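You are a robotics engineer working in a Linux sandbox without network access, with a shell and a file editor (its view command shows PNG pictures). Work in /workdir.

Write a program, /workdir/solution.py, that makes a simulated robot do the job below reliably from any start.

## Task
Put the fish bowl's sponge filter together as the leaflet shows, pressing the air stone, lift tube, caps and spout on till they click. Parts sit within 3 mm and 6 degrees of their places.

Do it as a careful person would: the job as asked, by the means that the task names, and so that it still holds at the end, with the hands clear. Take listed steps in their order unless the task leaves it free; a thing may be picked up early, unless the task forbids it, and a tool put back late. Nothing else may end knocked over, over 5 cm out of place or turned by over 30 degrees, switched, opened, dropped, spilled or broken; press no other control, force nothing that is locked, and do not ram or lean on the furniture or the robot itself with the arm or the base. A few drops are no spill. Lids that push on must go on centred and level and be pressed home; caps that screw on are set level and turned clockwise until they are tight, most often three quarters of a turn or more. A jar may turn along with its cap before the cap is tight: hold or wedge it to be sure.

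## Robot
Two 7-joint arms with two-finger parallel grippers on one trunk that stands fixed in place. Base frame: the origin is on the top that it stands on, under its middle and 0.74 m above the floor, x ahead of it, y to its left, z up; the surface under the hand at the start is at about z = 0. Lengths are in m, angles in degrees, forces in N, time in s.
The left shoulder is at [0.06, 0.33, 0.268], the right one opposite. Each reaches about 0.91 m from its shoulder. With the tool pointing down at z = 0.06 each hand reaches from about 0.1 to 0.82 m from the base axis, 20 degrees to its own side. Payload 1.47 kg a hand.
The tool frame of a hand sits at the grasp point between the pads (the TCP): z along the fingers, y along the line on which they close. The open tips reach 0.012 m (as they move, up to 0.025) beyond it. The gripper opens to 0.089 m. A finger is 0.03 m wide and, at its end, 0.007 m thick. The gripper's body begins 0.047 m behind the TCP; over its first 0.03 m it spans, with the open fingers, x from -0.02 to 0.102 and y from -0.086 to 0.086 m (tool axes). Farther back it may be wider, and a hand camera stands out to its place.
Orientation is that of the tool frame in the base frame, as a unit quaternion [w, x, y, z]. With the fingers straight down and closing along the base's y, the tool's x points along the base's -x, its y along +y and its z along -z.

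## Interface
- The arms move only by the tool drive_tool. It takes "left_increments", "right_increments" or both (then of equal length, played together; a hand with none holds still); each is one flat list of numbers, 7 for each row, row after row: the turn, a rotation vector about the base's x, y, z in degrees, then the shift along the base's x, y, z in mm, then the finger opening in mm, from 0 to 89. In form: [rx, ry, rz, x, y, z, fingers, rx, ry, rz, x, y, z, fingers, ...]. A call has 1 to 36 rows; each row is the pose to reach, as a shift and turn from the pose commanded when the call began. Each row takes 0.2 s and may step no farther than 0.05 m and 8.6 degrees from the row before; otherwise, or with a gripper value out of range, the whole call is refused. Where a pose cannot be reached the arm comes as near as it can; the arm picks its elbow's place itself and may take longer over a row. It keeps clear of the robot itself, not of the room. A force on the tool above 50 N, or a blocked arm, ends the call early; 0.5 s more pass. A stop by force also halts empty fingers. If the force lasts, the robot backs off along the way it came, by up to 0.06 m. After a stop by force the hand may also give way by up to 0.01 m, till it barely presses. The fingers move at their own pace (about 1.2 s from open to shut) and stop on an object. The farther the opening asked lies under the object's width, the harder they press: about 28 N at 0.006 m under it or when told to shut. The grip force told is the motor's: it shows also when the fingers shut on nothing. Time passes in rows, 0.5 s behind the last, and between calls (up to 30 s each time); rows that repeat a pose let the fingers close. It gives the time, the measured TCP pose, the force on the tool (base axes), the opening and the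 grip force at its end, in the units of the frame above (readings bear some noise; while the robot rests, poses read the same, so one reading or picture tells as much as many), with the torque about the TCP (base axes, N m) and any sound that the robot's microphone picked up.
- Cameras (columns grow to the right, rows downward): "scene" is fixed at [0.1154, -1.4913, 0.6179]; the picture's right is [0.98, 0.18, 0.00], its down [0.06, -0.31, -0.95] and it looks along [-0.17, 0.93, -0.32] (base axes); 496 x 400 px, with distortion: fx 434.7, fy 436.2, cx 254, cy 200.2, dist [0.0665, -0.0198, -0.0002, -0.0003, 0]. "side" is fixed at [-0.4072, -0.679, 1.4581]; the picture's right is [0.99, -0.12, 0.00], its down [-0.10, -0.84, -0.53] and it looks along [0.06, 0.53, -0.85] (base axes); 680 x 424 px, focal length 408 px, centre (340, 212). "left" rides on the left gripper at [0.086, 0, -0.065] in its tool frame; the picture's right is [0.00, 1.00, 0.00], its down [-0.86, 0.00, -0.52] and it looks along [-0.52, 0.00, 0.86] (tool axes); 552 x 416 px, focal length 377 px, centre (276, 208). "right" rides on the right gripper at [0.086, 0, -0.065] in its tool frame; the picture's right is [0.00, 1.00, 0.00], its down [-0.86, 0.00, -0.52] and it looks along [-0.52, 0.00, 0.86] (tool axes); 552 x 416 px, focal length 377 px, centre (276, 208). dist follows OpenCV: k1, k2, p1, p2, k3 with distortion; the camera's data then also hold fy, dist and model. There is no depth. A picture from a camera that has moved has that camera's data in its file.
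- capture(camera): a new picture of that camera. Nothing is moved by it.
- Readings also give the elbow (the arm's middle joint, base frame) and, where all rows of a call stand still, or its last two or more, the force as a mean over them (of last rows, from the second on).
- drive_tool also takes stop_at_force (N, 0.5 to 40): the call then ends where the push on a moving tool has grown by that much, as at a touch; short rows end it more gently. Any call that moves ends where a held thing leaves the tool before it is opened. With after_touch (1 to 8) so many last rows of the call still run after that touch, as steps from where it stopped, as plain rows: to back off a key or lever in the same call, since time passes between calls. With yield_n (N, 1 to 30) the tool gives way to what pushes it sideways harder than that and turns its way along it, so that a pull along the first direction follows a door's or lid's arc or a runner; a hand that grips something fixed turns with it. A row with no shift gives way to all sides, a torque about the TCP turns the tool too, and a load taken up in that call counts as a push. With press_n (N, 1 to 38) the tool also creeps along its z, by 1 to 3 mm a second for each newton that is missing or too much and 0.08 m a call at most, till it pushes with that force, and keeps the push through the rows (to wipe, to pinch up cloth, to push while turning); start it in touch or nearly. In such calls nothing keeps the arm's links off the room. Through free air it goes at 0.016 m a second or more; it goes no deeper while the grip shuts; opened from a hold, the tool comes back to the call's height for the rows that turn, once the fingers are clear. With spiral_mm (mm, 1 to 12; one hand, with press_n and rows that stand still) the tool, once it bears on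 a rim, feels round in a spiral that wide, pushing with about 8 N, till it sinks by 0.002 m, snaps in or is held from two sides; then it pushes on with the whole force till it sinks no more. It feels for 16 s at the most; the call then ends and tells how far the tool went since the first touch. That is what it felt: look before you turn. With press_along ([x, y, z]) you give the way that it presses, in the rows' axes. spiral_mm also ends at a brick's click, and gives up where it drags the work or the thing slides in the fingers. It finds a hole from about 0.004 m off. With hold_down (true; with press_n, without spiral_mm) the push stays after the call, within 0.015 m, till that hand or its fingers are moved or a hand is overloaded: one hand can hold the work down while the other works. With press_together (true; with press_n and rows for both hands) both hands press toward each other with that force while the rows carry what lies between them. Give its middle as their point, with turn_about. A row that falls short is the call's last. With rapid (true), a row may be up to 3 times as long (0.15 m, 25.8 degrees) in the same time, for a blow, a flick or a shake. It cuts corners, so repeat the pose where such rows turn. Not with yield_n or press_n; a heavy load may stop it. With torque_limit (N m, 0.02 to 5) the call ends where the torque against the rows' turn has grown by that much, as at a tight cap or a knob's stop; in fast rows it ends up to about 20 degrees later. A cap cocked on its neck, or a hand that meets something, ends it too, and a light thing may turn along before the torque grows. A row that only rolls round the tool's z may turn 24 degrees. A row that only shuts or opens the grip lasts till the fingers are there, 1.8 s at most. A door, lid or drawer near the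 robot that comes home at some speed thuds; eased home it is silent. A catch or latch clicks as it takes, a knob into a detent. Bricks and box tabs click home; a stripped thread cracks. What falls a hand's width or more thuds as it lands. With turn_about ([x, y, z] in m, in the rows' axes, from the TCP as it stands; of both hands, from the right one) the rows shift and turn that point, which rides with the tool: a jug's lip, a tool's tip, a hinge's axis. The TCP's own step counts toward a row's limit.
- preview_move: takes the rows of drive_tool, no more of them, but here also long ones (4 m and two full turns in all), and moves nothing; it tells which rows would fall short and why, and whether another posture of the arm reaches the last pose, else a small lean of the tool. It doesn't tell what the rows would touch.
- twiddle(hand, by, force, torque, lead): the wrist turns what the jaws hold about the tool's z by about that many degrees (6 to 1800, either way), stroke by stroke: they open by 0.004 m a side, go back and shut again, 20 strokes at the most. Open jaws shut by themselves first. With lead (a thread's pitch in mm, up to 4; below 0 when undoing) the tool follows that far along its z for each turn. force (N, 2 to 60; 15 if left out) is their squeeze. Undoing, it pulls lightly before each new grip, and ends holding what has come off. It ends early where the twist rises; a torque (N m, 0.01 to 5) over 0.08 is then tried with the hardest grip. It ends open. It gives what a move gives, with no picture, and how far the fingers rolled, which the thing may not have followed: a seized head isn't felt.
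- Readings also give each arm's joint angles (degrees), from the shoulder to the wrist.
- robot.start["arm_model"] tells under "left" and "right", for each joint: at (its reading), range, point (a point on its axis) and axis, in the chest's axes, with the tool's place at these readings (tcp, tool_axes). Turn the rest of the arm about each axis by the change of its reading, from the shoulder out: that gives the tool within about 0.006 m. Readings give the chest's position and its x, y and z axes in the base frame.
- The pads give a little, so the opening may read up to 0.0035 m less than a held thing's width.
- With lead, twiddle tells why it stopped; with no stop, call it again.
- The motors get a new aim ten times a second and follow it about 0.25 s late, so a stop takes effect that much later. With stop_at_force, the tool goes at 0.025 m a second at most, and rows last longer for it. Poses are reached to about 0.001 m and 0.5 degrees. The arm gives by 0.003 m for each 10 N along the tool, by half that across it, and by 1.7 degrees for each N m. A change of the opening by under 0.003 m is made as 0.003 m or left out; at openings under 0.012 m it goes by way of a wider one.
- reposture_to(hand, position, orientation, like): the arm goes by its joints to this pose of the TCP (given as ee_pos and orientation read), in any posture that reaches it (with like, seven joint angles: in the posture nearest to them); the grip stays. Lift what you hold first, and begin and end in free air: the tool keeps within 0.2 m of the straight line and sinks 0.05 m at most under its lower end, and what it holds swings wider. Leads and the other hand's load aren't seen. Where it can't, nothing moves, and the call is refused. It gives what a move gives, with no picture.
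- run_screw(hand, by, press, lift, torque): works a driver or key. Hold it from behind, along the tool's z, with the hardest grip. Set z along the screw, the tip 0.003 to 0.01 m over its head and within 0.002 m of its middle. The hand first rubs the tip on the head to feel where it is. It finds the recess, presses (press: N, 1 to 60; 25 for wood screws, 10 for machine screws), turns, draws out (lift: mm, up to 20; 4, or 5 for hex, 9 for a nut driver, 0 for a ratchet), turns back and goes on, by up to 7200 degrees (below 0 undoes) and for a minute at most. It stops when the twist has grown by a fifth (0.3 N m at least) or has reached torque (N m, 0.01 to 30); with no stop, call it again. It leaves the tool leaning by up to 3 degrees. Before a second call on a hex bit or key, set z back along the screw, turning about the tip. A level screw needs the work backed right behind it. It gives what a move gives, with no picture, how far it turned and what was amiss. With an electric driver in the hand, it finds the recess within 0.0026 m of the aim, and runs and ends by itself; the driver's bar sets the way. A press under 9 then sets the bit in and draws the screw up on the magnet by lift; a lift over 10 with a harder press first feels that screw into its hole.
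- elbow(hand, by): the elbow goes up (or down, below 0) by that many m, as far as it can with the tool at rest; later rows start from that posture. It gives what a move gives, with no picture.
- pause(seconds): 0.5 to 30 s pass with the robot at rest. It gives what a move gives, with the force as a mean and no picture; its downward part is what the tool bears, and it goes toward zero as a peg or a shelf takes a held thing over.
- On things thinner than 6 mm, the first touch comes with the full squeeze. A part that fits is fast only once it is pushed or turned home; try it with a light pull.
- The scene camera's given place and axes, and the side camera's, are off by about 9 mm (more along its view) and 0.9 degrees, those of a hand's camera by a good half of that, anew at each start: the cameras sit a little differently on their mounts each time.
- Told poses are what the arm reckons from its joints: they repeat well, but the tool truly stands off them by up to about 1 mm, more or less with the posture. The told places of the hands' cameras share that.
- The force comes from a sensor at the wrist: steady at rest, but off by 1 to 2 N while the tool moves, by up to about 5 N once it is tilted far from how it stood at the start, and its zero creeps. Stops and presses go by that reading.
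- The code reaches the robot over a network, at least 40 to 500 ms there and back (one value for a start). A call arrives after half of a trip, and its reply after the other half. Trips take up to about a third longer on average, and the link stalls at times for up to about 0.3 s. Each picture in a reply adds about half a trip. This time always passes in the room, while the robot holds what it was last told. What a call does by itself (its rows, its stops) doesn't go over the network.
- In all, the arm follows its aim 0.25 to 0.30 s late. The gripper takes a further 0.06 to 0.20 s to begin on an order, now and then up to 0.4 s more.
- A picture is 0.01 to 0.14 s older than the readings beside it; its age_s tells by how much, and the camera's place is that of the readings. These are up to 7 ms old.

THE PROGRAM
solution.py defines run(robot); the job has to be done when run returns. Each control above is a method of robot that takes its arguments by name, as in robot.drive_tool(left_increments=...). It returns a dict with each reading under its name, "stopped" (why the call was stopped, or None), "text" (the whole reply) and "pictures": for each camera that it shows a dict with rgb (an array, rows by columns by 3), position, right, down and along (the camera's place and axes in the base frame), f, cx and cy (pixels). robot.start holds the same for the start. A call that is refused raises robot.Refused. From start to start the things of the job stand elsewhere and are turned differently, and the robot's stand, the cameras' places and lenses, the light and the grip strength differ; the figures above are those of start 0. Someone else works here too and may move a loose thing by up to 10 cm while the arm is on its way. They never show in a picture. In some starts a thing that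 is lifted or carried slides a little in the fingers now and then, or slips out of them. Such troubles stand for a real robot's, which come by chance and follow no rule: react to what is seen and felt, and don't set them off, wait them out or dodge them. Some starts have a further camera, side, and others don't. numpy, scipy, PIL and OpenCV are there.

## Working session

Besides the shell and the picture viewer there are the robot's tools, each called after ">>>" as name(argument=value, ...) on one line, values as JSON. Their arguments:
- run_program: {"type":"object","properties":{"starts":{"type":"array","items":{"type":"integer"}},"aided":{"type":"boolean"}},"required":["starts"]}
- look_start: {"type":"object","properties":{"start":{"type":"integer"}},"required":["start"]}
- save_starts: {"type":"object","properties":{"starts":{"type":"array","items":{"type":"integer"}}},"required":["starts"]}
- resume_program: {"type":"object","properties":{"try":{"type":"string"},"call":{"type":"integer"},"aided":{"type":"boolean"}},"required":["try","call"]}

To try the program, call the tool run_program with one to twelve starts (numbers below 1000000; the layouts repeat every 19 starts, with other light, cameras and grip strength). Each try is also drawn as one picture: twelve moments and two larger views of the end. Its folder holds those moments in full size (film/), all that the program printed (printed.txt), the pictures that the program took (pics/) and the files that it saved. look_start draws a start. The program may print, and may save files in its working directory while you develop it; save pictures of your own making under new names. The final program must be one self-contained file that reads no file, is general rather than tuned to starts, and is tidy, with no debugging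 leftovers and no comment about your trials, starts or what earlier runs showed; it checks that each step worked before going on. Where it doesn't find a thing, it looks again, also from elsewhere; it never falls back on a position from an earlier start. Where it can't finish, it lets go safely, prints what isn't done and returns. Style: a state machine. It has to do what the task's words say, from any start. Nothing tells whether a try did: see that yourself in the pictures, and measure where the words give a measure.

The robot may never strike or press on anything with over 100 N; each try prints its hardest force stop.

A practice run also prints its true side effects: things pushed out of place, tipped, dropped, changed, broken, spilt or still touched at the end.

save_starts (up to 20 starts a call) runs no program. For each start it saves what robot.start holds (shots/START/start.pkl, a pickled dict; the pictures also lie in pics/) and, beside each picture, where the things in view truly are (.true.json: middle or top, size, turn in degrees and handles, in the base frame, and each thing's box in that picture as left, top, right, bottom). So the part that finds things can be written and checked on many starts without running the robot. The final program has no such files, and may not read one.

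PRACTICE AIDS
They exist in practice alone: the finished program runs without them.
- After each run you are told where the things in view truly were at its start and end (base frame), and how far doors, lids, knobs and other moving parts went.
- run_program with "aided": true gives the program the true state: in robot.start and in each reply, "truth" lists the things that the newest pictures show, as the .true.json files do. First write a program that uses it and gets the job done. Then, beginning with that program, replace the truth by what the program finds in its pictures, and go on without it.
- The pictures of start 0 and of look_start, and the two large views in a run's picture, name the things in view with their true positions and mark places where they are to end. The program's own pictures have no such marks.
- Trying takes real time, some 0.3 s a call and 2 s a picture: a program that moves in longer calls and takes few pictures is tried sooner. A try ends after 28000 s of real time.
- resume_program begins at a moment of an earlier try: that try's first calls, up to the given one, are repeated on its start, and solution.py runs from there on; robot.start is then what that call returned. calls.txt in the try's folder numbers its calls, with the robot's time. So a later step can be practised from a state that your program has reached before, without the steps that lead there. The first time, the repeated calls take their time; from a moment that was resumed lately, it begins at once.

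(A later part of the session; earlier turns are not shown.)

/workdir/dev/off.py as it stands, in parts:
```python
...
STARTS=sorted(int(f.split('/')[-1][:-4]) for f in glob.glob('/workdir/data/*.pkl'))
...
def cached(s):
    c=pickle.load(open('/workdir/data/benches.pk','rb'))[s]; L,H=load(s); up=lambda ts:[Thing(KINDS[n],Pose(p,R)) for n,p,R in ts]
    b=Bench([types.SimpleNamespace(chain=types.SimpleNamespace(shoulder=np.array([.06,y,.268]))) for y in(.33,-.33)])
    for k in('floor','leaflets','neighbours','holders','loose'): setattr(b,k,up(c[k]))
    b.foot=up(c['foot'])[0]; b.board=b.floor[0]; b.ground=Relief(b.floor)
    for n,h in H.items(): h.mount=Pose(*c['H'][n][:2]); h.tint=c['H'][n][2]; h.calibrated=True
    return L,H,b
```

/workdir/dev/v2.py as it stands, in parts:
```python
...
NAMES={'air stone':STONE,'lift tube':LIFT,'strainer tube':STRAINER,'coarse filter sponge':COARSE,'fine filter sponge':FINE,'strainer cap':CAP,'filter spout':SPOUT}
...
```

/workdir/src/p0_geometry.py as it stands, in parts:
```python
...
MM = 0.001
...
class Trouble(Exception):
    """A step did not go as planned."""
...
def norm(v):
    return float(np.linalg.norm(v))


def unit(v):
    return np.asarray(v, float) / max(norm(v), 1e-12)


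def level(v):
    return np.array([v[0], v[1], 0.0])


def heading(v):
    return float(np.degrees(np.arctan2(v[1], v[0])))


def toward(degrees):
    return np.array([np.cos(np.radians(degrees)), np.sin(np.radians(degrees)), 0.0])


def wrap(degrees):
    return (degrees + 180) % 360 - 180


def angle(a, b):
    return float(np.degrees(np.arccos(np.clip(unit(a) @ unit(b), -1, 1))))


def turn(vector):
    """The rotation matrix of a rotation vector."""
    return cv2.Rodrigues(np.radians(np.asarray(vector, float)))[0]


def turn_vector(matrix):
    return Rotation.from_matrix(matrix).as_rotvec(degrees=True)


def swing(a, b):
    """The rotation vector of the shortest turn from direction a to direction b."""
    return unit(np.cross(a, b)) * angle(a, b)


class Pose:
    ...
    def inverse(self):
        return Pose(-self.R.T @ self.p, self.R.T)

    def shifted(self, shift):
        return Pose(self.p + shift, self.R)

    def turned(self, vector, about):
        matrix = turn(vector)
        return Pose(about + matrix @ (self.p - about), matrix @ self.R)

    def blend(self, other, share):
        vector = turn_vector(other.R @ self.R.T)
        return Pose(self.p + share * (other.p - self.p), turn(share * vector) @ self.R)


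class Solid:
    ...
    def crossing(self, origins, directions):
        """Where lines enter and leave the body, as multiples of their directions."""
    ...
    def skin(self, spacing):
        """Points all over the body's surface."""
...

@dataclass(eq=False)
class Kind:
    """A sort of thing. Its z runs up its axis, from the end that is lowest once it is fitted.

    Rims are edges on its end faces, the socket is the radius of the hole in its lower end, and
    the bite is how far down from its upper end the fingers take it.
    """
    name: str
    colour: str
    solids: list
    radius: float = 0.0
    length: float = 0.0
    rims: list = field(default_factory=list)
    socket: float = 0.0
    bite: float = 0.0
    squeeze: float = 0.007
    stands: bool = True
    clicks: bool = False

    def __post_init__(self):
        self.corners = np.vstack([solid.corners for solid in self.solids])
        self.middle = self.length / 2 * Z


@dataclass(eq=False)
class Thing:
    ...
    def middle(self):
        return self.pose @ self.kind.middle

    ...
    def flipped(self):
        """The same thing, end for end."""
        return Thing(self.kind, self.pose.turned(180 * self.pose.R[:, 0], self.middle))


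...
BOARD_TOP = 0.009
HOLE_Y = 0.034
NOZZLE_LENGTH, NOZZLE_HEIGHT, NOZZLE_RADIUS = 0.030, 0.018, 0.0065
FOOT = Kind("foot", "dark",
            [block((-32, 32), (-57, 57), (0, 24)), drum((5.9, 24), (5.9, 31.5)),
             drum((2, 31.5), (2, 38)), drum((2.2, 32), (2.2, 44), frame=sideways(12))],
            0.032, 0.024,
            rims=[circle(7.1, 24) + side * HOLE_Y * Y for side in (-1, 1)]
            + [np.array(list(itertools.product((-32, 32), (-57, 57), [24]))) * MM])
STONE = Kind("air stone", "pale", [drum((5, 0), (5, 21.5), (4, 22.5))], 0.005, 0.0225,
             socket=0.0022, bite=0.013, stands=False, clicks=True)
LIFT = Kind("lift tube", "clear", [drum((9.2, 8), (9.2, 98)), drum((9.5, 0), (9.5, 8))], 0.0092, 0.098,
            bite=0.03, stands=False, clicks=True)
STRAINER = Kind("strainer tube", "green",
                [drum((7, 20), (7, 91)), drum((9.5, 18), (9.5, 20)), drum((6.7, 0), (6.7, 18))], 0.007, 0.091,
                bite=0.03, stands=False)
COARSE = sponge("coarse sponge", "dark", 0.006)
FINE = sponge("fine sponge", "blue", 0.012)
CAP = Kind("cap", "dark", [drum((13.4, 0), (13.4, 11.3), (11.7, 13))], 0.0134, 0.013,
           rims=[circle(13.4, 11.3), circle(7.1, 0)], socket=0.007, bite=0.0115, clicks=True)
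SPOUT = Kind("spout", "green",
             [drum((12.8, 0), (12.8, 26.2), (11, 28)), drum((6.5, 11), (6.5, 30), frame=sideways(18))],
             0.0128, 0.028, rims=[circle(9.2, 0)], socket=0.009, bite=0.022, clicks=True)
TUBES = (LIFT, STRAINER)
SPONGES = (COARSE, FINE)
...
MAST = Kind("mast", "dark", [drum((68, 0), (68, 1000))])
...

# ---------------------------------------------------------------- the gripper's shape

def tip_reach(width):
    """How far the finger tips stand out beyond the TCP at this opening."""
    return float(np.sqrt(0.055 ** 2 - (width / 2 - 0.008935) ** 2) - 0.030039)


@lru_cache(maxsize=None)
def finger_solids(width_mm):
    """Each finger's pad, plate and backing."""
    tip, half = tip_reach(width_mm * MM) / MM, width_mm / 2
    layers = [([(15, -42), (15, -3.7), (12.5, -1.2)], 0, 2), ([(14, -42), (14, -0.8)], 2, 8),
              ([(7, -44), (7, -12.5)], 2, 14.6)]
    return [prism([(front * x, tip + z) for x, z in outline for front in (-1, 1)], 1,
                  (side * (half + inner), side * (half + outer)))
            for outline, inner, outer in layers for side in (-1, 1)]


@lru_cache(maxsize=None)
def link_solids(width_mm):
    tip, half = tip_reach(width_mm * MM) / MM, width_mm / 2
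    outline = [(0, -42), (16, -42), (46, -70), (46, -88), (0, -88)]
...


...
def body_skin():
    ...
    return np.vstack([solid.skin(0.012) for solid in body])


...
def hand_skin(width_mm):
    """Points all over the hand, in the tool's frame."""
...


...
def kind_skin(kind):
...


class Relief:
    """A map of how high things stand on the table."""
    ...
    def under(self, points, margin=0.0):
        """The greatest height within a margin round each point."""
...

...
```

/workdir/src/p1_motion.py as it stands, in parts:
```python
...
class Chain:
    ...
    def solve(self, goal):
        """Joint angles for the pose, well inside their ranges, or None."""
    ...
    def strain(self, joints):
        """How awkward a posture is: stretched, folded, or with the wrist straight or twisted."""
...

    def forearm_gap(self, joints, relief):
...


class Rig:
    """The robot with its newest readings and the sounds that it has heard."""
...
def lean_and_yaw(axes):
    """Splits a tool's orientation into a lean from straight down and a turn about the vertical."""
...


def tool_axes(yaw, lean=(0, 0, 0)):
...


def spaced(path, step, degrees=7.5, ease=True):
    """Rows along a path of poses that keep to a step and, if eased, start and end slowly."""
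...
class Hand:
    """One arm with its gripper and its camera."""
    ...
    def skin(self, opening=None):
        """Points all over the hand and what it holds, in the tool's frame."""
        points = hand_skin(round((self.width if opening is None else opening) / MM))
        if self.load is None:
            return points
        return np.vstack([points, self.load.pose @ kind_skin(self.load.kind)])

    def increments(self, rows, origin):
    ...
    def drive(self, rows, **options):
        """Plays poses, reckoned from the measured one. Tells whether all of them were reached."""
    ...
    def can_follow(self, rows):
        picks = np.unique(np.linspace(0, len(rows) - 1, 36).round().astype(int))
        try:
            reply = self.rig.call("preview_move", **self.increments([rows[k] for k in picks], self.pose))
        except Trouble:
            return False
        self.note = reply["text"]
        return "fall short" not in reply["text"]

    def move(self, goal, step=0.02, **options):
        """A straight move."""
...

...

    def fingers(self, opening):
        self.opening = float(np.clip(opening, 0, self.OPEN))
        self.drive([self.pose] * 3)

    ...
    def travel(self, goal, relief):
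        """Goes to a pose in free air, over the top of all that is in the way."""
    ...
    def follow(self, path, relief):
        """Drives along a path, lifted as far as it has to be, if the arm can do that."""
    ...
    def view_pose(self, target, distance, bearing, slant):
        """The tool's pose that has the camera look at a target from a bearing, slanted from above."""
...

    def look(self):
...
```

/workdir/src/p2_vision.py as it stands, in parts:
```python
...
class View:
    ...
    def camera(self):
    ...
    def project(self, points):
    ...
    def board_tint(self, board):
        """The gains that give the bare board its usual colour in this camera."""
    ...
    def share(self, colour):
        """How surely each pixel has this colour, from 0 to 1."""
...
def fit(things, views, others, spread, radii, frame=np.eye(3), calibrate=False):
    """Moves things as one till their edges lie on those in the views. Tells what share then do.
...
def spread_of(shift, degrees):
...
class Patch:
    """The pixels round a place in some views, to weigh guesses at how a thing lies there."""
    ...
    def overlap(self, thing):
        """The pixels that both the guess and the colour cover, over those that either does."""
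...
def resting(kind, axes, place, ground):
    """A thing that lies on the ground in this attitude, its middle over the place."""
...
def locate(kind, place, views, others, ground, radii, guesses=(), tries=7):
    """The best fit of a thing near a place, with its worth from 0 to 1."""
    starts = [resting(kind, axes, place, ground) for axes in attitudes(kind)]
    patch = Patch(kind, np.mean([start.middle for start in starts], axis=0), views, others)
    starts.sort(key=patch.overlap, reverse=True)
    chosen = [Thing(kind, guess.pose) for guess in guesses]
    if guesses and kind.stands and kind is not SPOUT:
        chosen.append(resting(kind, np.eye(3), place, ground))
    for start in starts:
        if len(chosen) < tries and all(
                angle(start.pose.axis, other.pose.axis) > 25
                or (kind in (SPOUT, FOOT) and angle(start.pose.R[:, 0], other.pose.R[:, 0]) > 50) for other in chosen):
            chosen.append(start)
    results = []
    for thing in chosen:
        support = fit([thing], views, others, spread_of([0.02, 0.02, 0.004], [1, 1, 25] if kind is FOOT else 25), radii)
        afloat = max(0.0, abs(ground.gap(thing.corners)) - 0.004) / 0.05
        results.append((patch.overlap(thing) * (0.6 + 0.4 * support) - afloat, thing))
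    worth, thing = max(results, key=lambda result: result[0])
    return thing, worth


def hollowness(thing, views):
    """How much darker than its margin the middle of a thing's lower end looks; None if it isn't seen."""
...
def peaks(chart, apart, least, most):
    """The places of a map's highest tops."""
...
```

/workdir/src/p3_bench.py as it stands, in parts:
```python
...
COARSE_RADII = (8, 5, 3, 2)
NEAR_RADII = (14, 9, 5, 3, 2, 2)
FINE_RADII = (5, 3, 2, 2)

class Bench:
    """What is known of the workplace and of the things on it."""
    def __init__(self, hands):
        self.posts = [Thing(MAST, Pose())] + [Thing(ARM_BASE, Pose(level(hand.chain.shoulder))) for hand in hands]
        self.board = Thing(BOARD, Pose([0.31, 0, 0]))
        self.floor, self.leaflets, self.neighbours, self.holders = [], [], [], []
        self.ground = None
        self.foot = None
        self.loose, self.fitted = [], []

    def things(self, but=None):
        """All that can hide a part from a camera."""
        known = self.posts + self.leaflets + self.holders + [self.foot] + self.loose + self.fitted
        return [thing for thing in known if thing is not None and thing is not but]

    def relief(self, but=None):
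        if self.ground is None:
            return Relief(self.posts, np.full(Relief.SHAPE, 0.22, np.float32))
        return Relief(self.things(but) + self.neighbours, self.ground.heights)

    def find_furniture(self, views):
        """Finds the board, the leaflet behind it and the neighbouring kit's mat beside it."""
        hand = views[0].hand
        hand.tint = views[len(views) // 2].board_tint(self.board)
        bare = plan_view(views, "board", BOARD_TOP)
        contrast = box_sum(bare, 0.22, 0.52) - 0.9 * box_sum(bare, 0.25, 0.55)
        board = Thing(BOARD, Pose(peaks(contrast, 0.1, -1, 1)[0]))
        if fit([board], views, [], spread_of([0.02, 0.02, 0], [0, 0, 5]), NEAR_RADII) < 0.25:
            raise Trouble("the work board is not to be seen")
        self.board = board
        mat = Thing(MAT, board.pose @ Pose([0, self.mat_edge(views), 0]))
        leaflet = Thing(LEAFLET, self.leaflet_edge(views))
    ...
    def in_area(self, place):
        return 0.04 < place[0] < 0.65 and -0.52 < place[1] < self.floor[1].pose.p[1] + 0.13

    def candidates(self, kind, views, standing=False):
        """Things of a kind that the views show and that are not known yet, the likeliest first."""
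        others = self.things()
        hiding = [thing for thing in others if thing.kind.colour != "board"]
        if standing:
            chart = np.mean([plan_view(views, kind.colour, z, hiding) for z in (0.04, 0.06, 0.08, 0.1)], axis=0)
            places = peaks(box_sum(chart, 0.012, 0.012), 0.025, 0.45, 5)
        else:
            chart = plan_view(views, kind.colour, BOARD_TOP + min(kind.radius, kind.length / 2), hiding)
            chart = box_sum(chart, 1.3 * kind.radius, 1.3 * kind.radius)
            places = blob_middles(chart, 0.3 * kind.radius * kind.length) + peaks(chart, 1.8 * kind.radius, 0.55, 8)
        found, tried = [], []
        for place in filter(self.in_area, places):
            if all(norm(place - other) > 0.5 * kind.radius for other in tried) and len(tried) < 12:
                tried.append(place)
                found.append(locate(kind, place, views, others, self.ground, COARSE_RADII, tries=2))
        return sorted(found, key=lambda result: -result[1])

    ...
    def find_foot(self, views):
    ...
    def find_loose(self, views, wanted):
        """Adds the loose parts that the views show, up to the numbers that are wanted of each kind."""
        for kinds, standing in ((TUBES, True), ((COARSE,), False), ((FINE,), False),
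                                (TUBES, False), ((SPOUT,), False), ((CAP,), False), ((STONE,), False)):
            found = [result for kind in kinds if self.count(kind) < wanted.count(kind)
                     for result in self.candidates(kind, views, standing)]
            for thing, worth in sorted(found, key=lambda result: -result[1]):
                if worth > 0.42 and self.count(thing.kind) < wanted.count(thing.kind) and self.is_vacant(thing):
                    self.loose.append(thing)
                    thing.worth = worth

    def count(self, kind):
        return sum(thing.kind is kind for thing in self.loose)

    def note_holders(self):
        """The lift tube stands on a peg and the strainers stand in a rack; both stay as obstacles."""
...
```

View /workdir/pics/a.png

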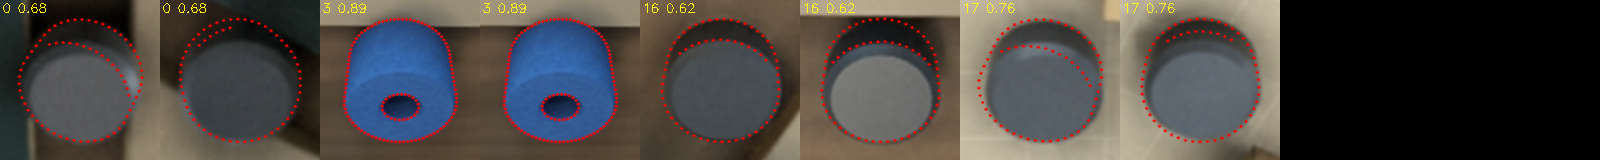

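```bash
cd /workdir && python3 - <<'E'
p='src/p0_geometry.py'; s=open(p).read()
a=s.index('@lru_cache(maxsize=None)\ndef hand_skin'); b=s.index('@lru_cache(maxsize=None)\ndef kind_skin')
s=s[:a]+'''@lru_cache(maxsize=None)
def finger_skin(width_mm):
    """Points all over the fingers, in the tool's frame."""
    return np.vstack([solid.skin(0.007) for solid in finger_solids(width_mm)])


@lru_cache(maxsize=None)
def bulk_skin(width_mm):
    """Points all over the rest of the hand."""
    return np.vstack([solid.skin(0.01) for solid in link_solids(width_mm)] + [body_skin()])


'''+s[b:]
s=s.replace('''# ---------------------------------------------------------------- the gripper's shape
''','''@dataclass(eq=False)
class Seat:
    """A part's place, with the heights over the foot's underside where it ends and where it goes on."""
    kind: Kind
    side: int
    height: float
    entry: float
    goes_on: Kind
    part: Thing = None

    def pose(self, foot):
        """The part's x, which is the spout's nozzle, points away from the foot's air inlet."""
        return foot.pose @ Pose([0, self.side * HOLE_Y, self.height], turn(180 * Z))


def leaflet_steps():
    pairs = [(STRAINER, 0.006, 0.024, FOOT), (COARSE, 0.026, 0.097, STRAINER),
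             (FINE, 0.057, 0.097, STRAINER), (CAP, 0.089, 0.097, STRAINER)]
    return ([Seat(STONE, 0, 0.032, 0.038, FOOT), Seat(LIFT, 0, 0.024, 0.0545, FOOT)]
            + [Seat(kind, side, *rest) for kind, *rest in pairs for side in (1, -1)]
            + [Seat(SPOUT, 0, 0.116, 0.122, LIFT)])


# ---------------------------------------------------------------- the gripper's shape
''')
open(p,'w').write(s)

p='src/p1_motion.py'; s=open(p).read()
s=s.replace('''        points = hand_skin(round((self.width if opening is None else opening) / MM))
        if self.load is None:
            return points
        return np.vstack([points, self.load.pose @ kind_skin(self.load.kind)])
''','''        width = round((self.width if opening is None else opening) / MM)
        load = [self.load.pose @ kind_skin(self.load.kind)] if self.load else []
        return np.vstack([finger_skin(width), bulk_skin(width)] + load)
''')
s=s.replace('''        self.note = reply["text"]
''','')
s=s.replace('''    def fingers(self, opening):''','''    def feel(self, goal, slow_from, force=3.0):
        """Goes straight to a pose, slowly over the last stretch. Tells whether it got there untouched."""
        start = self.pose
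        brake = start.blend(goal, max(0.0, 1 - slow_from / max(norm(goal.p - start.p), 1e-6)))
        rows = spaced([start, brake], 0.004, 2, ease=False) + spaced([brake, goal], 0.001, 1, ease=False)
        return self.drive(rows, stop_at_force=force)

    def spiral(self, force):
        """Feels round on a rim till what the hand holds sinks in."""
        self.drive([self.pose] * 2, press_n=force, spiral_mm=4, press_along=[0, 0, -1])

    def press(self, lowest, most, unloaded):
        """Pushes down in small steps till a click, keeping the push straight although the arm gives."""
        line, clicks = self.pose, self.rig.clicks()
        outward = unit(level(line.p - self.chain.shoulder))
        for _ in range(30):
            pose, force = self.pose, self.force - unloaded
            if self.rig.clicks() > clicks or force[2] > most or pose.p[2] < lowest:
                return
            aside = 0.5 * level(line.p - pose.p) + 0.00015 * level(force) - 0.0006 * outward * (force[2] > 2)
            if not self.drive([Pose(pose.p + aside - 0.0015 * Z, line.R)] * 2):
                return

    def relax(self, unloaded):
        """Gives way till nothing pushes on the tool."""
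        for _ in range(6):
            force = self.force - unloaded
            if norm(force) < 2.0:
                return
            outward = unit(level(self.pose.p - self.chain.shoulder))
            self.drive([self.pose.shifted(0.00015 * force + force[2] * (0.00025 * Z + 0.00018 * outward))] * 2)

    def fingers(self, opening):''')
open(p,'w').write(s)

p='src/p2_vision.py'; s=open(p).read()
s=s.replace('''        results.append((patch.overlap(thing) * (0.6 + 0.4 * support) - afloat, thing))''','''        askew = 0.06 * (7 < thing.tilt % 90 < 83)
        results.append((patch.overlap(thing) * (0.5 + 0.5 * support) - afloat - askew, thing))''')
open(p,'w').write(s)

p='src/p3_bench.py'; s=open(p).read()
s=s.replace('''    def relief(self, but=None):
        if self.ground is None:
            return Relief(self.posts, np.full(Relief.SHAPE, 0.22, np.float32))
        return Relief(self.things(but) + self.neighbours, self.ground.heights)
''','''    def relief(self, but=None):
        return Relief(self.things(but) + self.neighbours, self.ground.heights)

    def airspace(self):
        """The relief for ways through the air, with room for what is not known or may have been moved."""
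        unknown = 0.22 if self.ground is None else 0.05 if self.sorted_out else 0.115
        return Relief(self.things() + self.neighbours, np.full(Relief.SHAPE, unknown, np.float32))

    @property
    def assembly(self):
        return [self.foot] + self.fitted

    @property
    def surroundings(self):
        return self.posts + self.leaflets + self.holders + self.loose
''')
s=s.replace('''        self.loose, self.fitted = [], []
''','''        self.loose, self.fitted = [], []
        self.sorted_out = False
        self.let_downs = []
''')
s=s.replace('''        known = self.posts + self.leaflets + self.holders + [self.foot] + self.loose + self.fitted
        return [thing for thing in known if''','''        return [thing for thing in self.surroundings + self.assembly if''')
s=s.replace("0.04 < place[0] < 0.65 and -0.52 < place[1]","0.04 < place[0] < 0.65 and -0.46 < place[1]")
s=s.replace('''                found.append(locate(kind, place, views, others, self.ground, COARSE_RADII, tries=2))
''','''                thing, worth = locate(kind, place, views, others, self.ground, COARSE_RADII, tries=2)
                doubts = sum(other.kind is kind and norm(other.middle - thing.middle) < 0.015
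                             for other in self.let_downs)
                found.append((thing, worth - 0.1 * doubts))
''')
s=s.replace('''                if worth > 0.42 and self.count''','''                if worth > 0.36 and self.count''')
s=s.replace('''                    thing.worth = worth
''','')
s=s.replace('''    def count(self, kind):''','''    def face_inlet(self, views):
        """Turns the foot's frame so that its x points along the air inlet."""
        darkness = []
        for side in (1, -1):
            point = self.foot.pose @ [side * 0.04, 0, 0.012]
            facing = [view for view in views if side * (view.camera.p - point) @ self.foot.pose.R[:, 0] > -0.03]
            darkness.append(np.mean([pick(view.share("dark"), view.project(point)[None, None]).item()
                                     for view in facing] or [0.5]))
        if darkness[1] > darkness[0] + 0.3:
            self.foot.pose = self.foot.pose.turned(180 * Z, self.foot.pose.p)

    def refit_assembly(self, views, hiding=(), radii=NEAR_RADII):
        """Follows the foot, with all that is on it, by a little way. Tells whether the views show it there."""
        moved = [Thing(thing.kind, thing.pose) for thing in self.assembly]
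        spread = spread_of([0.004, 0.004, 0.001], [0, 0, 3])
        if fit(moved, views, self.surroundings + list(hiding), spread, radii) < 0.4:
            return False
        for thing, new in zip(self.assembly, moved):
            thing.pose = new.pose
        return True

    def settle(self, thing):
        """Takes out the little tilt and height that a fit leaves on a thing which rests on the ground."""
        axis = thing.pose.axis
        for rest in (Z, -Z) + (unit(level(axis)),) * (thing.kind is not STRAINER):
            if angle(axis, rest) < 7:
                thing.pose = thing.pose.turned(swing(axis, rest), thing.middle)
        gap = self.ground.gap(thing.corners)
        if abs(gap) < 0.0035:
            thing.pose = thing.pose.shifted(-gap * Z)

    def free_spots(self, relief):
        """Places on the bare board with the most room round them."""
        def room(taken):
            return cv2.distanceTransform((~taken).astype(np.uint8), cv2.DIST_L2, 3) * Relief.CELL
        bare = (Relief([self.board]).heights > 0) & (relief.heights < BOARD_TOP + MM)
        chart = np.minimum(room(~bare), 0.04) + 0.2 * np.minimum(room(relief.heights > 0.05), 0.1)
        return peaks(chart * (room(~bare) > 0.022), 0.07, 0, 5)

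    def count(self, kind):''')
open(p,'w').write(s)
E
cat > src/p4_plan.py <<'E'
# ---------------------------------------------------------------- planning

@dataclass
class Grasp:
    """A way to take a part: the tool's pose, and the part as it then lies in the tool's frame."""
    tool: Pose
    held: Thing
    width: float
    opening: float
    cost: float


@dataclass
class Goal:
    """A pose to bring a part to, how far it may fall to get there, and the cost of what has to follow."""
    pose: Pose
    fall: float = 0.0
    onward: float = 0.0
    is_seat: bool = False


@dataclass
class Plan:
    hand: Hand = None
    grasp: Grasp = None
    goal: Goal = None
    fall: float = 0.0
    cost: float = 14.0


def lean(tool):
    return angle(tool.axis, -Z)


def way_out(tool):
    """The direction nearest to straight up in which the pads slide off a part."""
    return unit(Z - tool.R[:, 1] * tool.R[2, 1])


def purchases(part):
    """Where the pads can bear on a part. Each is a frame for the part and, in that frame, the direction
    of closing, the width, the line of touch midway between the pads and the point on it to aim at."""
    kind, pose = part.kind, part.pose
    line = np.arange(0.0005, kind.length, MM)[:, None] * Z
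    aim = (kind.length - kind.bite / 2) * Z
    if kind is SPOUT:
        off = (NOZZLE_LENGTH - kind.radius) / 2 * X
        on_nozzle = line[np.abs(line[:, 2] - NOZZLE_HEIGHT) < NOZZLE_RADIUS] + off
        for side in (-1, 1):
            yield pose, side * Y, 2 * kind.radius, line, aim
            yield pose, side * X, NOZZLE_LENGTH + kind.radius, on_nozzle, NOZZLE_HEIGHT * Z + off
        return
    across = unit(np.cross(Z, pose.axis)) if 1 < part.tilt < 179 else Y
    across = unit(across - pose.axis * (across @ pose.axis))
    pose = Pose(pose.p, np.c_[np.cross(across, pose.axis), across, pose.axis])
    for spin in range(0, 360, 15):
        yield pose @ Pose(axes=turn(spin * Z)), Y, 2 * kind.radius, line, aim
    if kind is STONE:
        for side in (-1, 1):
            yield pose, side * Z, kind.length, kind.middle + np.arange(-3, 3.1)[:, None] * MM * Y, kind.middle


def approaches(part):
    """Each purchase with each direction that the fingers can come from, the most upright first."""
    found = []
    for pose, closing, width, line, aim in purchases(part):
        closing = pose.R @ closing
        if abs(closing[2]) > 0.6:
            continue
        straight = pose.R[:, 0] if abs(closing @ pose.axis) > 0.9 else -pose.axis
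        for degrees in range(-180, 180, 5 if 60 < part.tilt < 120 else 10):
            along = turn(degrees * closing) @ straight
            if angle(along, -Z) < 57:
                axes = np.c_[np.cross(closing, along), closing, along]
                found.append((0.6 * (angle(along, -Z) / 45) ** 2, pose, axes, width, pose @ line, pose @ aim))
    return sorted(found, key=lambda entry: entry[0])


class Planner:
    """Weighs ways to grip a part and to bring it to its seat, or to where it can be gripped better."""

    def __init__(self, bench, hands, active, part=None, shunned=()):
        self.bench, self.hands, self.active, self.part, self.shunned = bench, hands, active, part, shunned
        self.relief = bench.relief(but=part)
        self.efforts = {}

    def effort(self, hand, tool, rise=0.05):
        """How awkward it is for an arm to come down to a pose."""
        key = (hand.name, rise, *(tool.p / 0.004).round(), *tool.R.ravel().round(2))
        if key not in self.efforts:
            self.efforts[key] = max(self.posture(hand, tool.shifted(up * Z)) for up in {0, rise})
        return self.efforts[key]

    def posture(self, hand, tool):
        joints = hand.chain.solve(tool)
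        if joints is None or hand.chain.forearm_gap(joints, self.relief) < 0:
            return np.inf
        outposts = (tool @ np.array([[0, 0, 0], [0.1, 0, -0.08], [0, 0, -0.2]]))[:, :2]
        nearness = [max(0, (0.15 if post.kind is MAST else 0.18)
                        - np.linalg.norm(outposts - post.pose.p[:2], axis=1).min()) for post in self.bench.posts]
        return hand.chain.strain(joints) + sum(nearness) / 0.015

    def shortfall(self, tool, opening):
        """How far the hand would have to rise from a pose to be clear of everything."""
        width = round(opening / MM)
        return max(0.0, 0.0007 - self.relief.gap(tool @ finger_skin(width), 0.002),
                   0.003 - self.relief.gap(tool @ bulk_skin(width), 0.004))

    def crowding(self, tool, opening):
        """A cost for coming close to things."""
        fingers, bulk = (tool @ skin(round(opening / MM)) for skin in (finger_skin, bulk_skin))
        return (sum(cost * (self.relief.gap(fingers, margin) < 0)
                    for margin, cost in ((0.004, 1.0), (0.006, 0.5), (0.012, 0.25)))
                + sum(cost * (self.relief.gap(bulk, margin) < margin / 3)
                      for margin, cost in ((0.008, 0.8), (0.014, 0.4), (0.026, 0.2))))

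    def grasp(self, kind, pose, axes, width, line, aim):
        """The best place for the pads on a line of touch, coming from one direction; None if there is none."""
        tip = tip_reach(width)
        spots = np.array([(x, 0, tip - depth) for x in np.arange(-12, 12.1, 2) * MM
                          for depth in np.linspace(0.002, kind.bite / 2, 10)])
        touch = (line - aim) @ axes + spots[:, None]
        aside, beyond = np.abs(touch[..., 0]), touch[..., 2] - tip
        length = ((aside < 0.014) & (beyond < -0.0013) & (aside + beyond < 0.0113)).sum(1) * MM
        wanted = min(kind.bite - 0.001, len(line) * MM)
        costs = 2 * (1 - np.minimum(length / wanted, 1)) + np.abs(spots[:, 0]) / 0.02
        best = None
        for play, tight in ((0.014, 0.0), (0.009, 0.4), (0.005, 1.2)):
            ends = np.vstack([finger_skin(round(opening / MM)) for opening in (width, width + play)])
            ends = (ends[ends[:, 2] > tip - 0.016] - spots[:, None]) @ axes.T + aim
            gaps = [(ends[..., 2] - self.relief.under(ends, margin)).min(1) for margin in (0.002, 0.004, 0.006)]
            totals = np.where((gaps[0] > 0.0008) & (length > 0.0045),
                              costs + tight + 1.0 * (gaps[1] < 0) + 0.5 * (gaps[2] < 0), np.inf)
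            k = totals.argmin()
            tool = Pose(aim - axes @ spots[k], axes)
            if np.isfinite(totals[k]) and self.shortfall(tool, width + play) == 0:
                cost = costs[k] + tight + self.crowding(tool, width + play)
                if best is None or cost < best.cost:
                    best = Grasp(tool, Thing(kind, tool.inverse() @ pose), width, width + play, cost)
                if gaps[2][k] > 0:
                    break
        return best

    def placing(self, hand, grasp, goals, limit):
        """The cheapest of the goals for a part in this grasp, as a plan."""
        best, options = Plan(cost=limit), []
        for goal in goals:
            tool = goal.pose @ grasp.held.pose.inverse()
            if lean(tool) < 47 and abs(tool.R[2, 1]) < 0.3:
                options.append((goal.onward + (lean(tool) / (35 if goal.is_seat else 50)) ** 2, goal, tool))
        for cost, goal, tool in sorted(options, key=lambda option: option[0]):
            if cost >= best.cost:
                break
            opening = grasp.width + RELEASE
            fall = self.shortfall(tool, opening)
            if fall <= goal.fall:
                tool = tool.shifted(fall * Z)
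                cost += fall / 0.012 + self.crowding(tool, opening)
                if cost < best.cost:
                    cost += self.effort(hand, tool)
                if cost < best.cost:
                    best = Plan(hand, grasp, goal, fall, cost)
        return best

    def cheapest(self, part, goals, limit=Plan.cost):
        """The cheapest plan that takes a part to one of the goals."""
        best, least = Plan(cost=limit), min(goal.onward for goal in goals)
        ups = np.array([goal.pose.R[2] for goal in goals])
        for cost, pose, axes, *touch in approaches(part):
            if cost + least > best.cost - 0.1:
                break
            if (ups @ (pose.R.T @ axes[:, 2])).min() > -np.cos(np.radians(47)):
                continue
            grasp = self.grasp(part.kind, pose, axes, *touch)
            if grasp is None:
                continue
            cost += grasp.cost + 2 * sum(norm(turn_vector(axes @ tool.R.T)) < 20
                                         and norm(tool.p - grasp.tool.p) < 0.02 for tool in self.shunned)
            cost += 0.4 * (part.kind is SPOUT) * (1 - grasp.held.pose.R[0, 0])
            for hand in self.hands:
                spent = cost + 1.2 * (hand is not self.active)
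                if spent + least < best.cost:
                    spent += self.effort(hand, grasp.tool)
                if spent + least < best.cost:
                    plan = self.placing(hand, grasp, goals, best.cost - spent)
                    if plan.hand:
                        plan.cost += spent
                        best = plan
        return best

    def seat_goals(self, seat):
        pose = seat.pose(self.bench.foot)
        return [Goal(pose @ Pose(axes=turn(spin * Z)), 0.018 * (seat.kind in SPONGES), is_seat=True)
                for spin in (range(0, 360, 15) if seat.kind is not SPOUT else [0])]

    def rest_goals(self, kind, seat=None):
        """Poses on the free board; given the seat, each with the cost of going on from there."""
        lying = [[turn(yaw * Z) @ turn(90 * Y) @ turn(roll * Z)
                  for roll in ((77.5, -77.5) if kind is SPOUT else (0, 180))] for yaw in range(0, 360, 30)]
        standing = ([[turn(yaw * Z)] for yaw in range(0, 360, 45)] if kind is SPOUT else
                    [[turn(yaw * Z) for yaw in range(0, 360, 15)]] * kind.stands)
        goals = []
        for spot, group in itertools.product(self.bench.free_spots(self.relief), standing + lying):
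            things = [resting(kind, axes, spot, self.bench.ground) for axes in group]
            if self.relief.gap(things[0].pose @ kind_skin(kind), 0.004) < -0.001:
                continue
            onward = 1.5 * (things[0].tilt > 45)
            if seat:
                onward += min(8.0, self.cheapest(things[0], self.seat_goals(seat), 8.0).cost)
            goals += [Goal(thing.pose, 0.008, onward) for thing in things]
        return goals

    def plan(self, seat, lay_anew=False):
        """Straight to the seat if that goes well, else by way of a free spot."""
        direct = Plan() if lay_anew else self.cheapest(self.part, self.seat_goals(seat))
        if direct.cost > (3.5 if self.part.tilt < 45 else 5.5):
            goals = self.rest_goals(seat.kind, seat)
            staged = self.cheapest(self.part, goals, direct.cost - 1.5 if direct.hand else 25) if goals else Plan()
            if staged.hand:
                return staged
        if direct.hand is None:
            raise Trouble(f"no grip on the {seat.kind.name} is found")
        return direct

    def viewpoints(self, hand, target, bearings, slants, distances):
        """Poses from which a hand's camera sees a place, each with its cost and bearing, the cheapest first."""
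        airspace, found = self.bench.airspace(), []
        hiding = [thing for thing in self.bench.things(self.part) if norm(thing.middle - target) > 0.02]
        for bearing in bearings:
            for (k, distance), (j, slant) in itertools.product(enumerate(distances), enumerate(slants)):
                tool = hand.view_pose(target, distance, bearing, slant)
                eye = (tool @ hand.mount).p
                if airspace.gap(tool @ hand.skin(hand.OPEN), 0.012) > 0.002 and not is_hidden(target, eye, hiding):
                    found.append((0.5 * (k + j) + self.effort(hand, tool, 0), bearing, tool))
                    if found[-1][0] < 0.5 * (k + j + 1):
                        break
        return sorted((entry for entry in found if entry[0] < 5), key=lambda entry: entry[0])


RELEASE = 0.009


def is_hidden(target, eye, things):
    for thing in things:
        back = thing.pose.inverse()
        for solid in thing.kind.solids:
            enter, leave = solid.crossing(back @ eye, back.R @ (target - eye))
            if 0 < enter < min(leave, 0.95):
                return True
    return False


E
cat > src/p5_job.py <<'E'
# ---------------------------------------------------------------- the job

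class State(Enum):
    SURVEY = auto()
    CALIBRATE = auto()
    SORT_OUT = auto()
    CHOOSE = auto()
    SEARCH = auto()
    INSPECT = auto()
    PLAN = auto()
    PICK = auto()
    SET_DOWN = auto()
    ALIGN = auto()
    INSERT = auto()
    CHECK = auto()
    PUSH = auto()
    REVIEW = auto()
    RECOVER = auto()
    GIVE_UP = auto()
    DONE = auto()


class Job:
    """The state machine: each state is the method of its name, which returns the next state."""
    MOST_SETBACKS = 25
    MOST_STEPS = 400
    HARDEST_PUSH = 43.0

    def __init__(self, robot):
        self.rig = Rig(robot)
        self.hands = [Hand(self.rig, "right"), Hand(self.rig, "left")]
        self.hand = self.hands[1]
        self.bench = Bench(self.hands)
        self.seats = leaflet_steps()
        self.overview = []
        self.seat = self.part = self.course = self.target = None
        self.shunned = []
        self.lay_anew = self.clicked = False
        self.setbacks = self.searches = self.tries = self.pushes = self.lays = 0

    def run(self):
        state = State.SURVEY
        for step in itertools.count():
            if state is State.DONE:
                return
            if self.setbacks > self.MOST_SETBACKS or step > self.MOST_STEPS:
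                state = State.GIVE_UP
            try:
                state = getattr(self, state.name.lower())()
            except Trouble as trouble:
                print(f"{state.name.lower()}: {trouble}")
                self.setbacks += 1
                state = State.RECOVER

    # ---- helpers

    def planner(self):
        return Planner(self.bench, self.hands, self.hand, self.part, self.shunned)

    def use(self, hand):
        """Lets one arm work; the other waits at its side."""
        if hand is not self.hand:
            self.hand.travel(self.hand.parking, self.bench.airspace())
            self.hand = hand

    def go(self, tool):
        self.hand.travel(tool, self.bench.airspace())

    def glance(self, tool):
        if self.hand.load is None:
            self.hand.opening = Hand.OPEN
        self.go(tool)
        return self.hand.look()

    def glance_from(self, target, bearing, slants, distances, leeway=50):
        """A picture of a place from about this bearing, in a list that is empty if there is no such view."""
        bearings = bearing + np.linspace(-leeway, leeway, 5)
        options = self.planner().viewpoints(self.hand, target, bearings, slants, distances)
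        if not options:
            return []
        return [self.glance(min(options, key=lambda option: option[0] + abs(option[1] - bearing) / 40)[2])]

    def look_round(self, target, distances=(0.19, 0.23, 0.28), slants=(31, 18)):
        """Two pictures of a place from well apart, by the arm that has it easier."""
        planner, pairs = self.planner(), []
        for hand in sorted(self.hands, key=lambda hand: hand is not self.hand):
            options = planner.viewpoints(hand, target, range(0, 360, 30), slants, distances)
            facing = lean_and_yaw(hand.pose.R)[1] + 180
            pairs += [(a[0] + b[0] + max(0, 110 - abs(wrap(a[1] - b[1]))) / 25 + 2.5 * (hand is not self.hand)
                       + (abs(wrap(a[1] - facing)) + abs(wrap(a[1] - b[1]))) / 600, hand, a[2], b[2])
                      for a, b in itertools.permutations(options, 2)]
            if pairs and min(pair[0] for pair in pairs) < 2.5:
                break
        if not pairs:
            raise Trouble("no camera gets a view of that place")
        _, hand, *tools = min(pairs, key=lambda pair: pair[0])
        self.use(hand)
        return [self.glance(tool) for tool in tools]

    def wanted(self):
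        return [seat.kind for seat in self.seats if seat.part is None]

    def withdraw(self, distance):
        hand = self.hand
        if not hand.move(hand.pose.shifted(distance * way_out(hand.pose)), 0.008):
            raise Trouble("the hand was stopped as it rose")

    def let_go(self):
        """Opens the fingers and rises off the part, which is returned."""
        hand = self.hand
        part = Thing(hand.load.kind, hand.pose @ hand.load.pose)
        hand.fingers(self.course.grasp.width + RELEASE)
        hand.load = None
        return part

    # ---- finding things

    def survey(self):
        """Pictures of the whole workplace from high up."""
        self.use(self.hands[0])
        self.overview = []
        for camera_y, y in ((-0.2, -0.22), (0.0, 0.02), (0.17, 0.26)):
            target = np.array([0.32, y, 0])
            sway = np.degrees(np.arctan2(y - camera_y, 0.46)) + 3 * (self.setbacks % 3)
            self.overview.append(self.glance(self.hand.view_pose(target, 0.46, 0, 0).turned(sway * X, target)))
        if all(hand.calibrated for hand in self.hands):
            return State.SORT_OUT
        self.bench.find_furniture(self.overview)
        self.bench.find_foot(self.overview)
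        return State.CALIBRATE

    def calibrate(self):
        """Finds how each camera really sits on its hand, from the foot and the fingers."""
        bench = self.bench
        for hand in [hand for hand in self.hands if not hand.calibrated]:
            self.use(hand)
            top = level(bench.foot.middle) + 0.033 * Z
            views = [view for bearing in (0, 70, 150)
                     for view in self.glance_from(top, -hand.side * bearing, [31], (0.21, 0.25))]
            views += self.glance_from(top, 90 * hand.side, [20], (0.3, 0.33))
            if len(views) < 3:
                raise Trouble("the foot can't be viewed from enough sides")
            if hand.tint is None:
                hand.tint = views[-1].board_tint(bench.board)
            foot = resting(FOOT, turn(heading(bench.foot.pose.R[:, 0]) * Z), bench.foot.middle, bench.ground)
            if fit([foot], views, [], spread_of([0.02, 0.02, 0], [0, 0, 5]), WIDE_RADII, calibrate=True) < 0.55:
                hand.mount = hand.told_mount
                raise Trouble(f"the {hand.name} camera's pictures don't agree")
            bench.foot, hand.calibrated = foot, True
            bench.face_inlet(views)
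        bench.find_furniture(self.overview)
        return State.SORT_OUT

    def sort_out(self):
        """Finds the filter and the parts that are still to be fitted in the overview."""
        bench = self.bench
        bench.loose, self.part = [], None
        if bench.sorted_out and not bench.refit_assembly(self.overview, radii=COARSE_RADII):
            bench.find_assembly(self.overview)
        bench.find_loose(self.overview, self.wanted())
        if not bench.sorted_out:
            bench.note_holders()
        bench.sorted_out = True
        return State.CHOOSE

    def choose(self):
        """The leaflet's next step, and a part for it."""
        seat = next((seat for seat in self.seats if seat.part is None), None)
        if seat is None:
            return State.REVIEW
        if seat is not self.seat:
            self.seat, self.shunned, self.lays, self.searches = seat, [], 0, 0
        parts = [thing for thing in self.bench.loose if thing.kind is seat.kind]
        if not parts:
            return State.SEARCH
        place = seat.pose(self.bench.foot).p
        self.part = min(parts, key=lambda part: norm(part.middle - place) + 0.3 * sum(
            norm(tool.p - part.middle) < 0.05 for tool in self.shunned))
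        return State.INSPECT

    def search(self):
        """Looks for a missing part from other sides and from closer by."""
        self.searches += 1
        self.part = None
        if self.searches > 3:
            return State.GIVE_UP
        bench = self.bench
        for x, y in ((0, 0), (0, -0.2), (0, 0.22), (-0.12, 0), (0.1, -0.3), (-0.1, -0.3), (0.1, 0.25)):
            place = level(bench.foot.middle) + [x, y, 0] + 0.03 * toward(120 * self.searches)
            try:
                views = self.look_round(place, (0.32, 0.36), (25, 12))
            except Trouble:
                continue
            bench.find_loose(views, self.wanted())
            if bench.count(self.seat.kind):
                return State.CHOOSE
        return State.SURVEY

    def inspect(self):
        """Measures how the part lies and finds the end that has the socket."""
        bench, part, kind = self.bench, self.part, self.part.kind
        views = self.look_round(part.middle + 0.03 * Z * (kind in TUBES and part.tilt < 45))
        others = bench.things(but=part)
        found, worth = locate(kind, part.middle, views, others, bench.ground, NEAR_RADII, [part])
        if worth < 0.45:
            bench.let_downs.append(part)
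            raise Trouble(f"the {kind.name} is not where it was seen")
        part.pose, self.lay_anew = found.pose, False
        if kind.socket:
            if 60 < part.tilt < 120:
                for side in (-1, 1):
                    views += self.glance_from(part.middle, heading(side * part.pose.axis), (55, 43, 31),
                                              (0.17, 0.2, 0.23), 30)
                fit([part], views[-2:], others, spread_of([0.003, 0.003, 0.001], [3, 3, 15]), NEAR_RADII)
            lower, upper = (0.2 if value is None else value
                            for value in (hollowness(part, views[-2:]), hollowness(part.flipped(), views[-2:])))
            self.lay_anew = kind is STONE and abs(lower - upper) < 0.15 and self.lays < 2
            if upper > lower + 0.15 * (kind is SPOUT):
                part.pose = part.flipped().pose
                fit([part], views[-2:], others, spread_of([0.004, 0.004, 0.001], [3, 3, 10]), NEAR_RADII)
        elif kind in SPONGES and part.tilt > 90:
            part.pose = part.flipped().pose
        for floor in bench.floor[:1]:
            fit([floor], views, bench.things(), spread_of([0.002, 0.002, 0], [0, 0, 0.3]), NEAR_RADII)
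        bench.ground = Relief(bench.floor)
        bench.settle(part)
        return State.PLAN

    def plan(self):
        self.course = self.planner().plan(self.seat, self.lay_anew)
        return State.PICK

    # ---- handling

    def pick(self):
        """Hovers over the part, looks again, feels its way down and grips."""
        bench, part, grasp, kind = self.bench, self.part, self.course.grasp, self.part.kind
        self.use(self.course.hand)
        hand, rise = self.hand, 0.03 + kind.bite
        part.pose = grasp.tool @ grasp.held.pose
        self.shunned.append(grasp.tool)
        hand.opening = grasp.opening
        self.go(grasp.tool.shifted(rise * way_out(grasp.tool)))
        view, others, before = hand.look(), bench.things(but=part), part.pose
        turns = 12 * (kind is SPOUT or part.tilt > 45)
        support = fit([part], [view], others, spread_of([0.004, 0.004, 0.0004], [0, 0, turns]), NEAR_RADII)
        if support < 0.3 or Patch(kind, part.middle, [view], others).overlap(part) < 0.45:
            raise Trouble(f"the {kind.name} is no longer under the hand")
        tool = part.pose @ grasp.held.pose.inverse()
        if norm(tool.p - grasp.tool.p) > 0.006 or norm(turn_vector(part.pose.R @ before.R.T)) > 10:
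            self.shunned.pop()
            return State.INSPECT
        out = way_out(tool)
        hand.settle(tool.shifted(rise * out))
        room = bench.ground.gap(tool @ finger_skin(round(grasp.opening / MM)))
        sounding = room < 0.003
        touched = not hand.feel(tool.shifted(-0.004 * sounding * out), 0.012 if sounding else 0.004)
        miss = (hand.pose.p - tool.p) @ out
        if miss > 0.003:
            self.withdraw(rise - miss)
            raise Trouble(f"the fingers met something on their way round the {kind.name}")
        if touched and sounding:
            tool = tool.shifted((miss + min(room, 0.0008)) * out)
            part.pose = part.pose.shifted((miss + room) * out)
        hand.settle(tool)
        hand.fingers(grasp.width - kind.squeeze)
        give = kind.squeeze + 0.001 if kind is FINE else 0.004
        if not -give < hand.width - grasp.width < 0.003:
            width = hand.width
            hand.fingers(grasp.opening)
            self.withdraw(rise)
            raise Trouble(f"the grip on the {kind.name} is {width / MM:.0f} mm wide")
        held = hand.pose.inverse() @ part.pose
        hand.load = Thing(kind, Pose(held.p * [1, 0, 1] + grasp.held.pose.p * Y, grasp.held.pose.R))
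        bench.loose.remove(part)
        self.part, self.tries = None, 0
        self.shunned.pop()
        self.withdraw(rise)
        return State.ALIGN if self.course.goal.is_seat else State.SET_DOWN

    def measure_load(self, view):
        """Finds how the part sits between the fingers now."""
        hand, others = self.hand, self.bench.things()
        load, kind = hand.load, hand.load.kind
        held = Thing(kind, view.tool @ load.pose)
        spins = 6 * (kind is SPOUT) * np.abs(load.pose.axis)
        spread = spread_of([0.0015, 0.0003, 0.003], np.maximum([0.7, 5, 0.7], spins))
        support = fit([held], [view], others, spread, NEAR_RADII, frame=view.tool.R)
        if support < 0.25 or Patch(kind, held.middle, [view], others).overlap(held) < 0.4:
            raise Trouble(f"the {kind.name} is not to be seen between the fingers")
        load.pose = view.tool.inverse() @ held.pose
        return held

    def set_down(self):
        """Lays or stands the part on a free spot."""
        hand, goal = self.hand, self.course.goal
        self.go((goal.pose @ hand.load.pose.inverse()).shifted(0.06 * Z))
        self.measure_load(hand.look())
        tool = goal.pose @ hand.load.pose.inverse()
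        hand.settle(tool.shifted(0.06 * Z))
        unloaded = hand.force
        hand.feel(tool.shifted(-0.004 * Z), 0.012 + self.course.fall)
        hand.relax(unloaded)
        if hand.pose.p[2] > tool.p[2] + self.course.fall + 0.006:
            self.withdraw(0.04)
            raise Trouble("something is on the spot that looked free")
        hand.settle(hand.pose.shifted(0.0005 * Z))
        self.part = self.let_go()
        self.bench.loose.append(self.part)
        self.lays += 1
        self.withdraw(0.05)
        return State.INSPECT

    def align(self):
        """Holds the part over its seat and measures both in one picture."""
        bench, hand, seat = self.bench, self.hand, self.seat
        above = seat.entry - seat.height + 2 * seat.kind.radius + 0.006
        self.target = Pose(seat.pose(bench.foot).p, self.course.goal.pose.R)
        self.go(self.target.shifted(above * Z) @ hand.load.pose.inverse())
        for _ in range(3):
            view = hand.look()
            held = self.measure_load(view)
            if not bench.refit_assembly([view], [held]):
                raise Trouble("the filter is not where it was")
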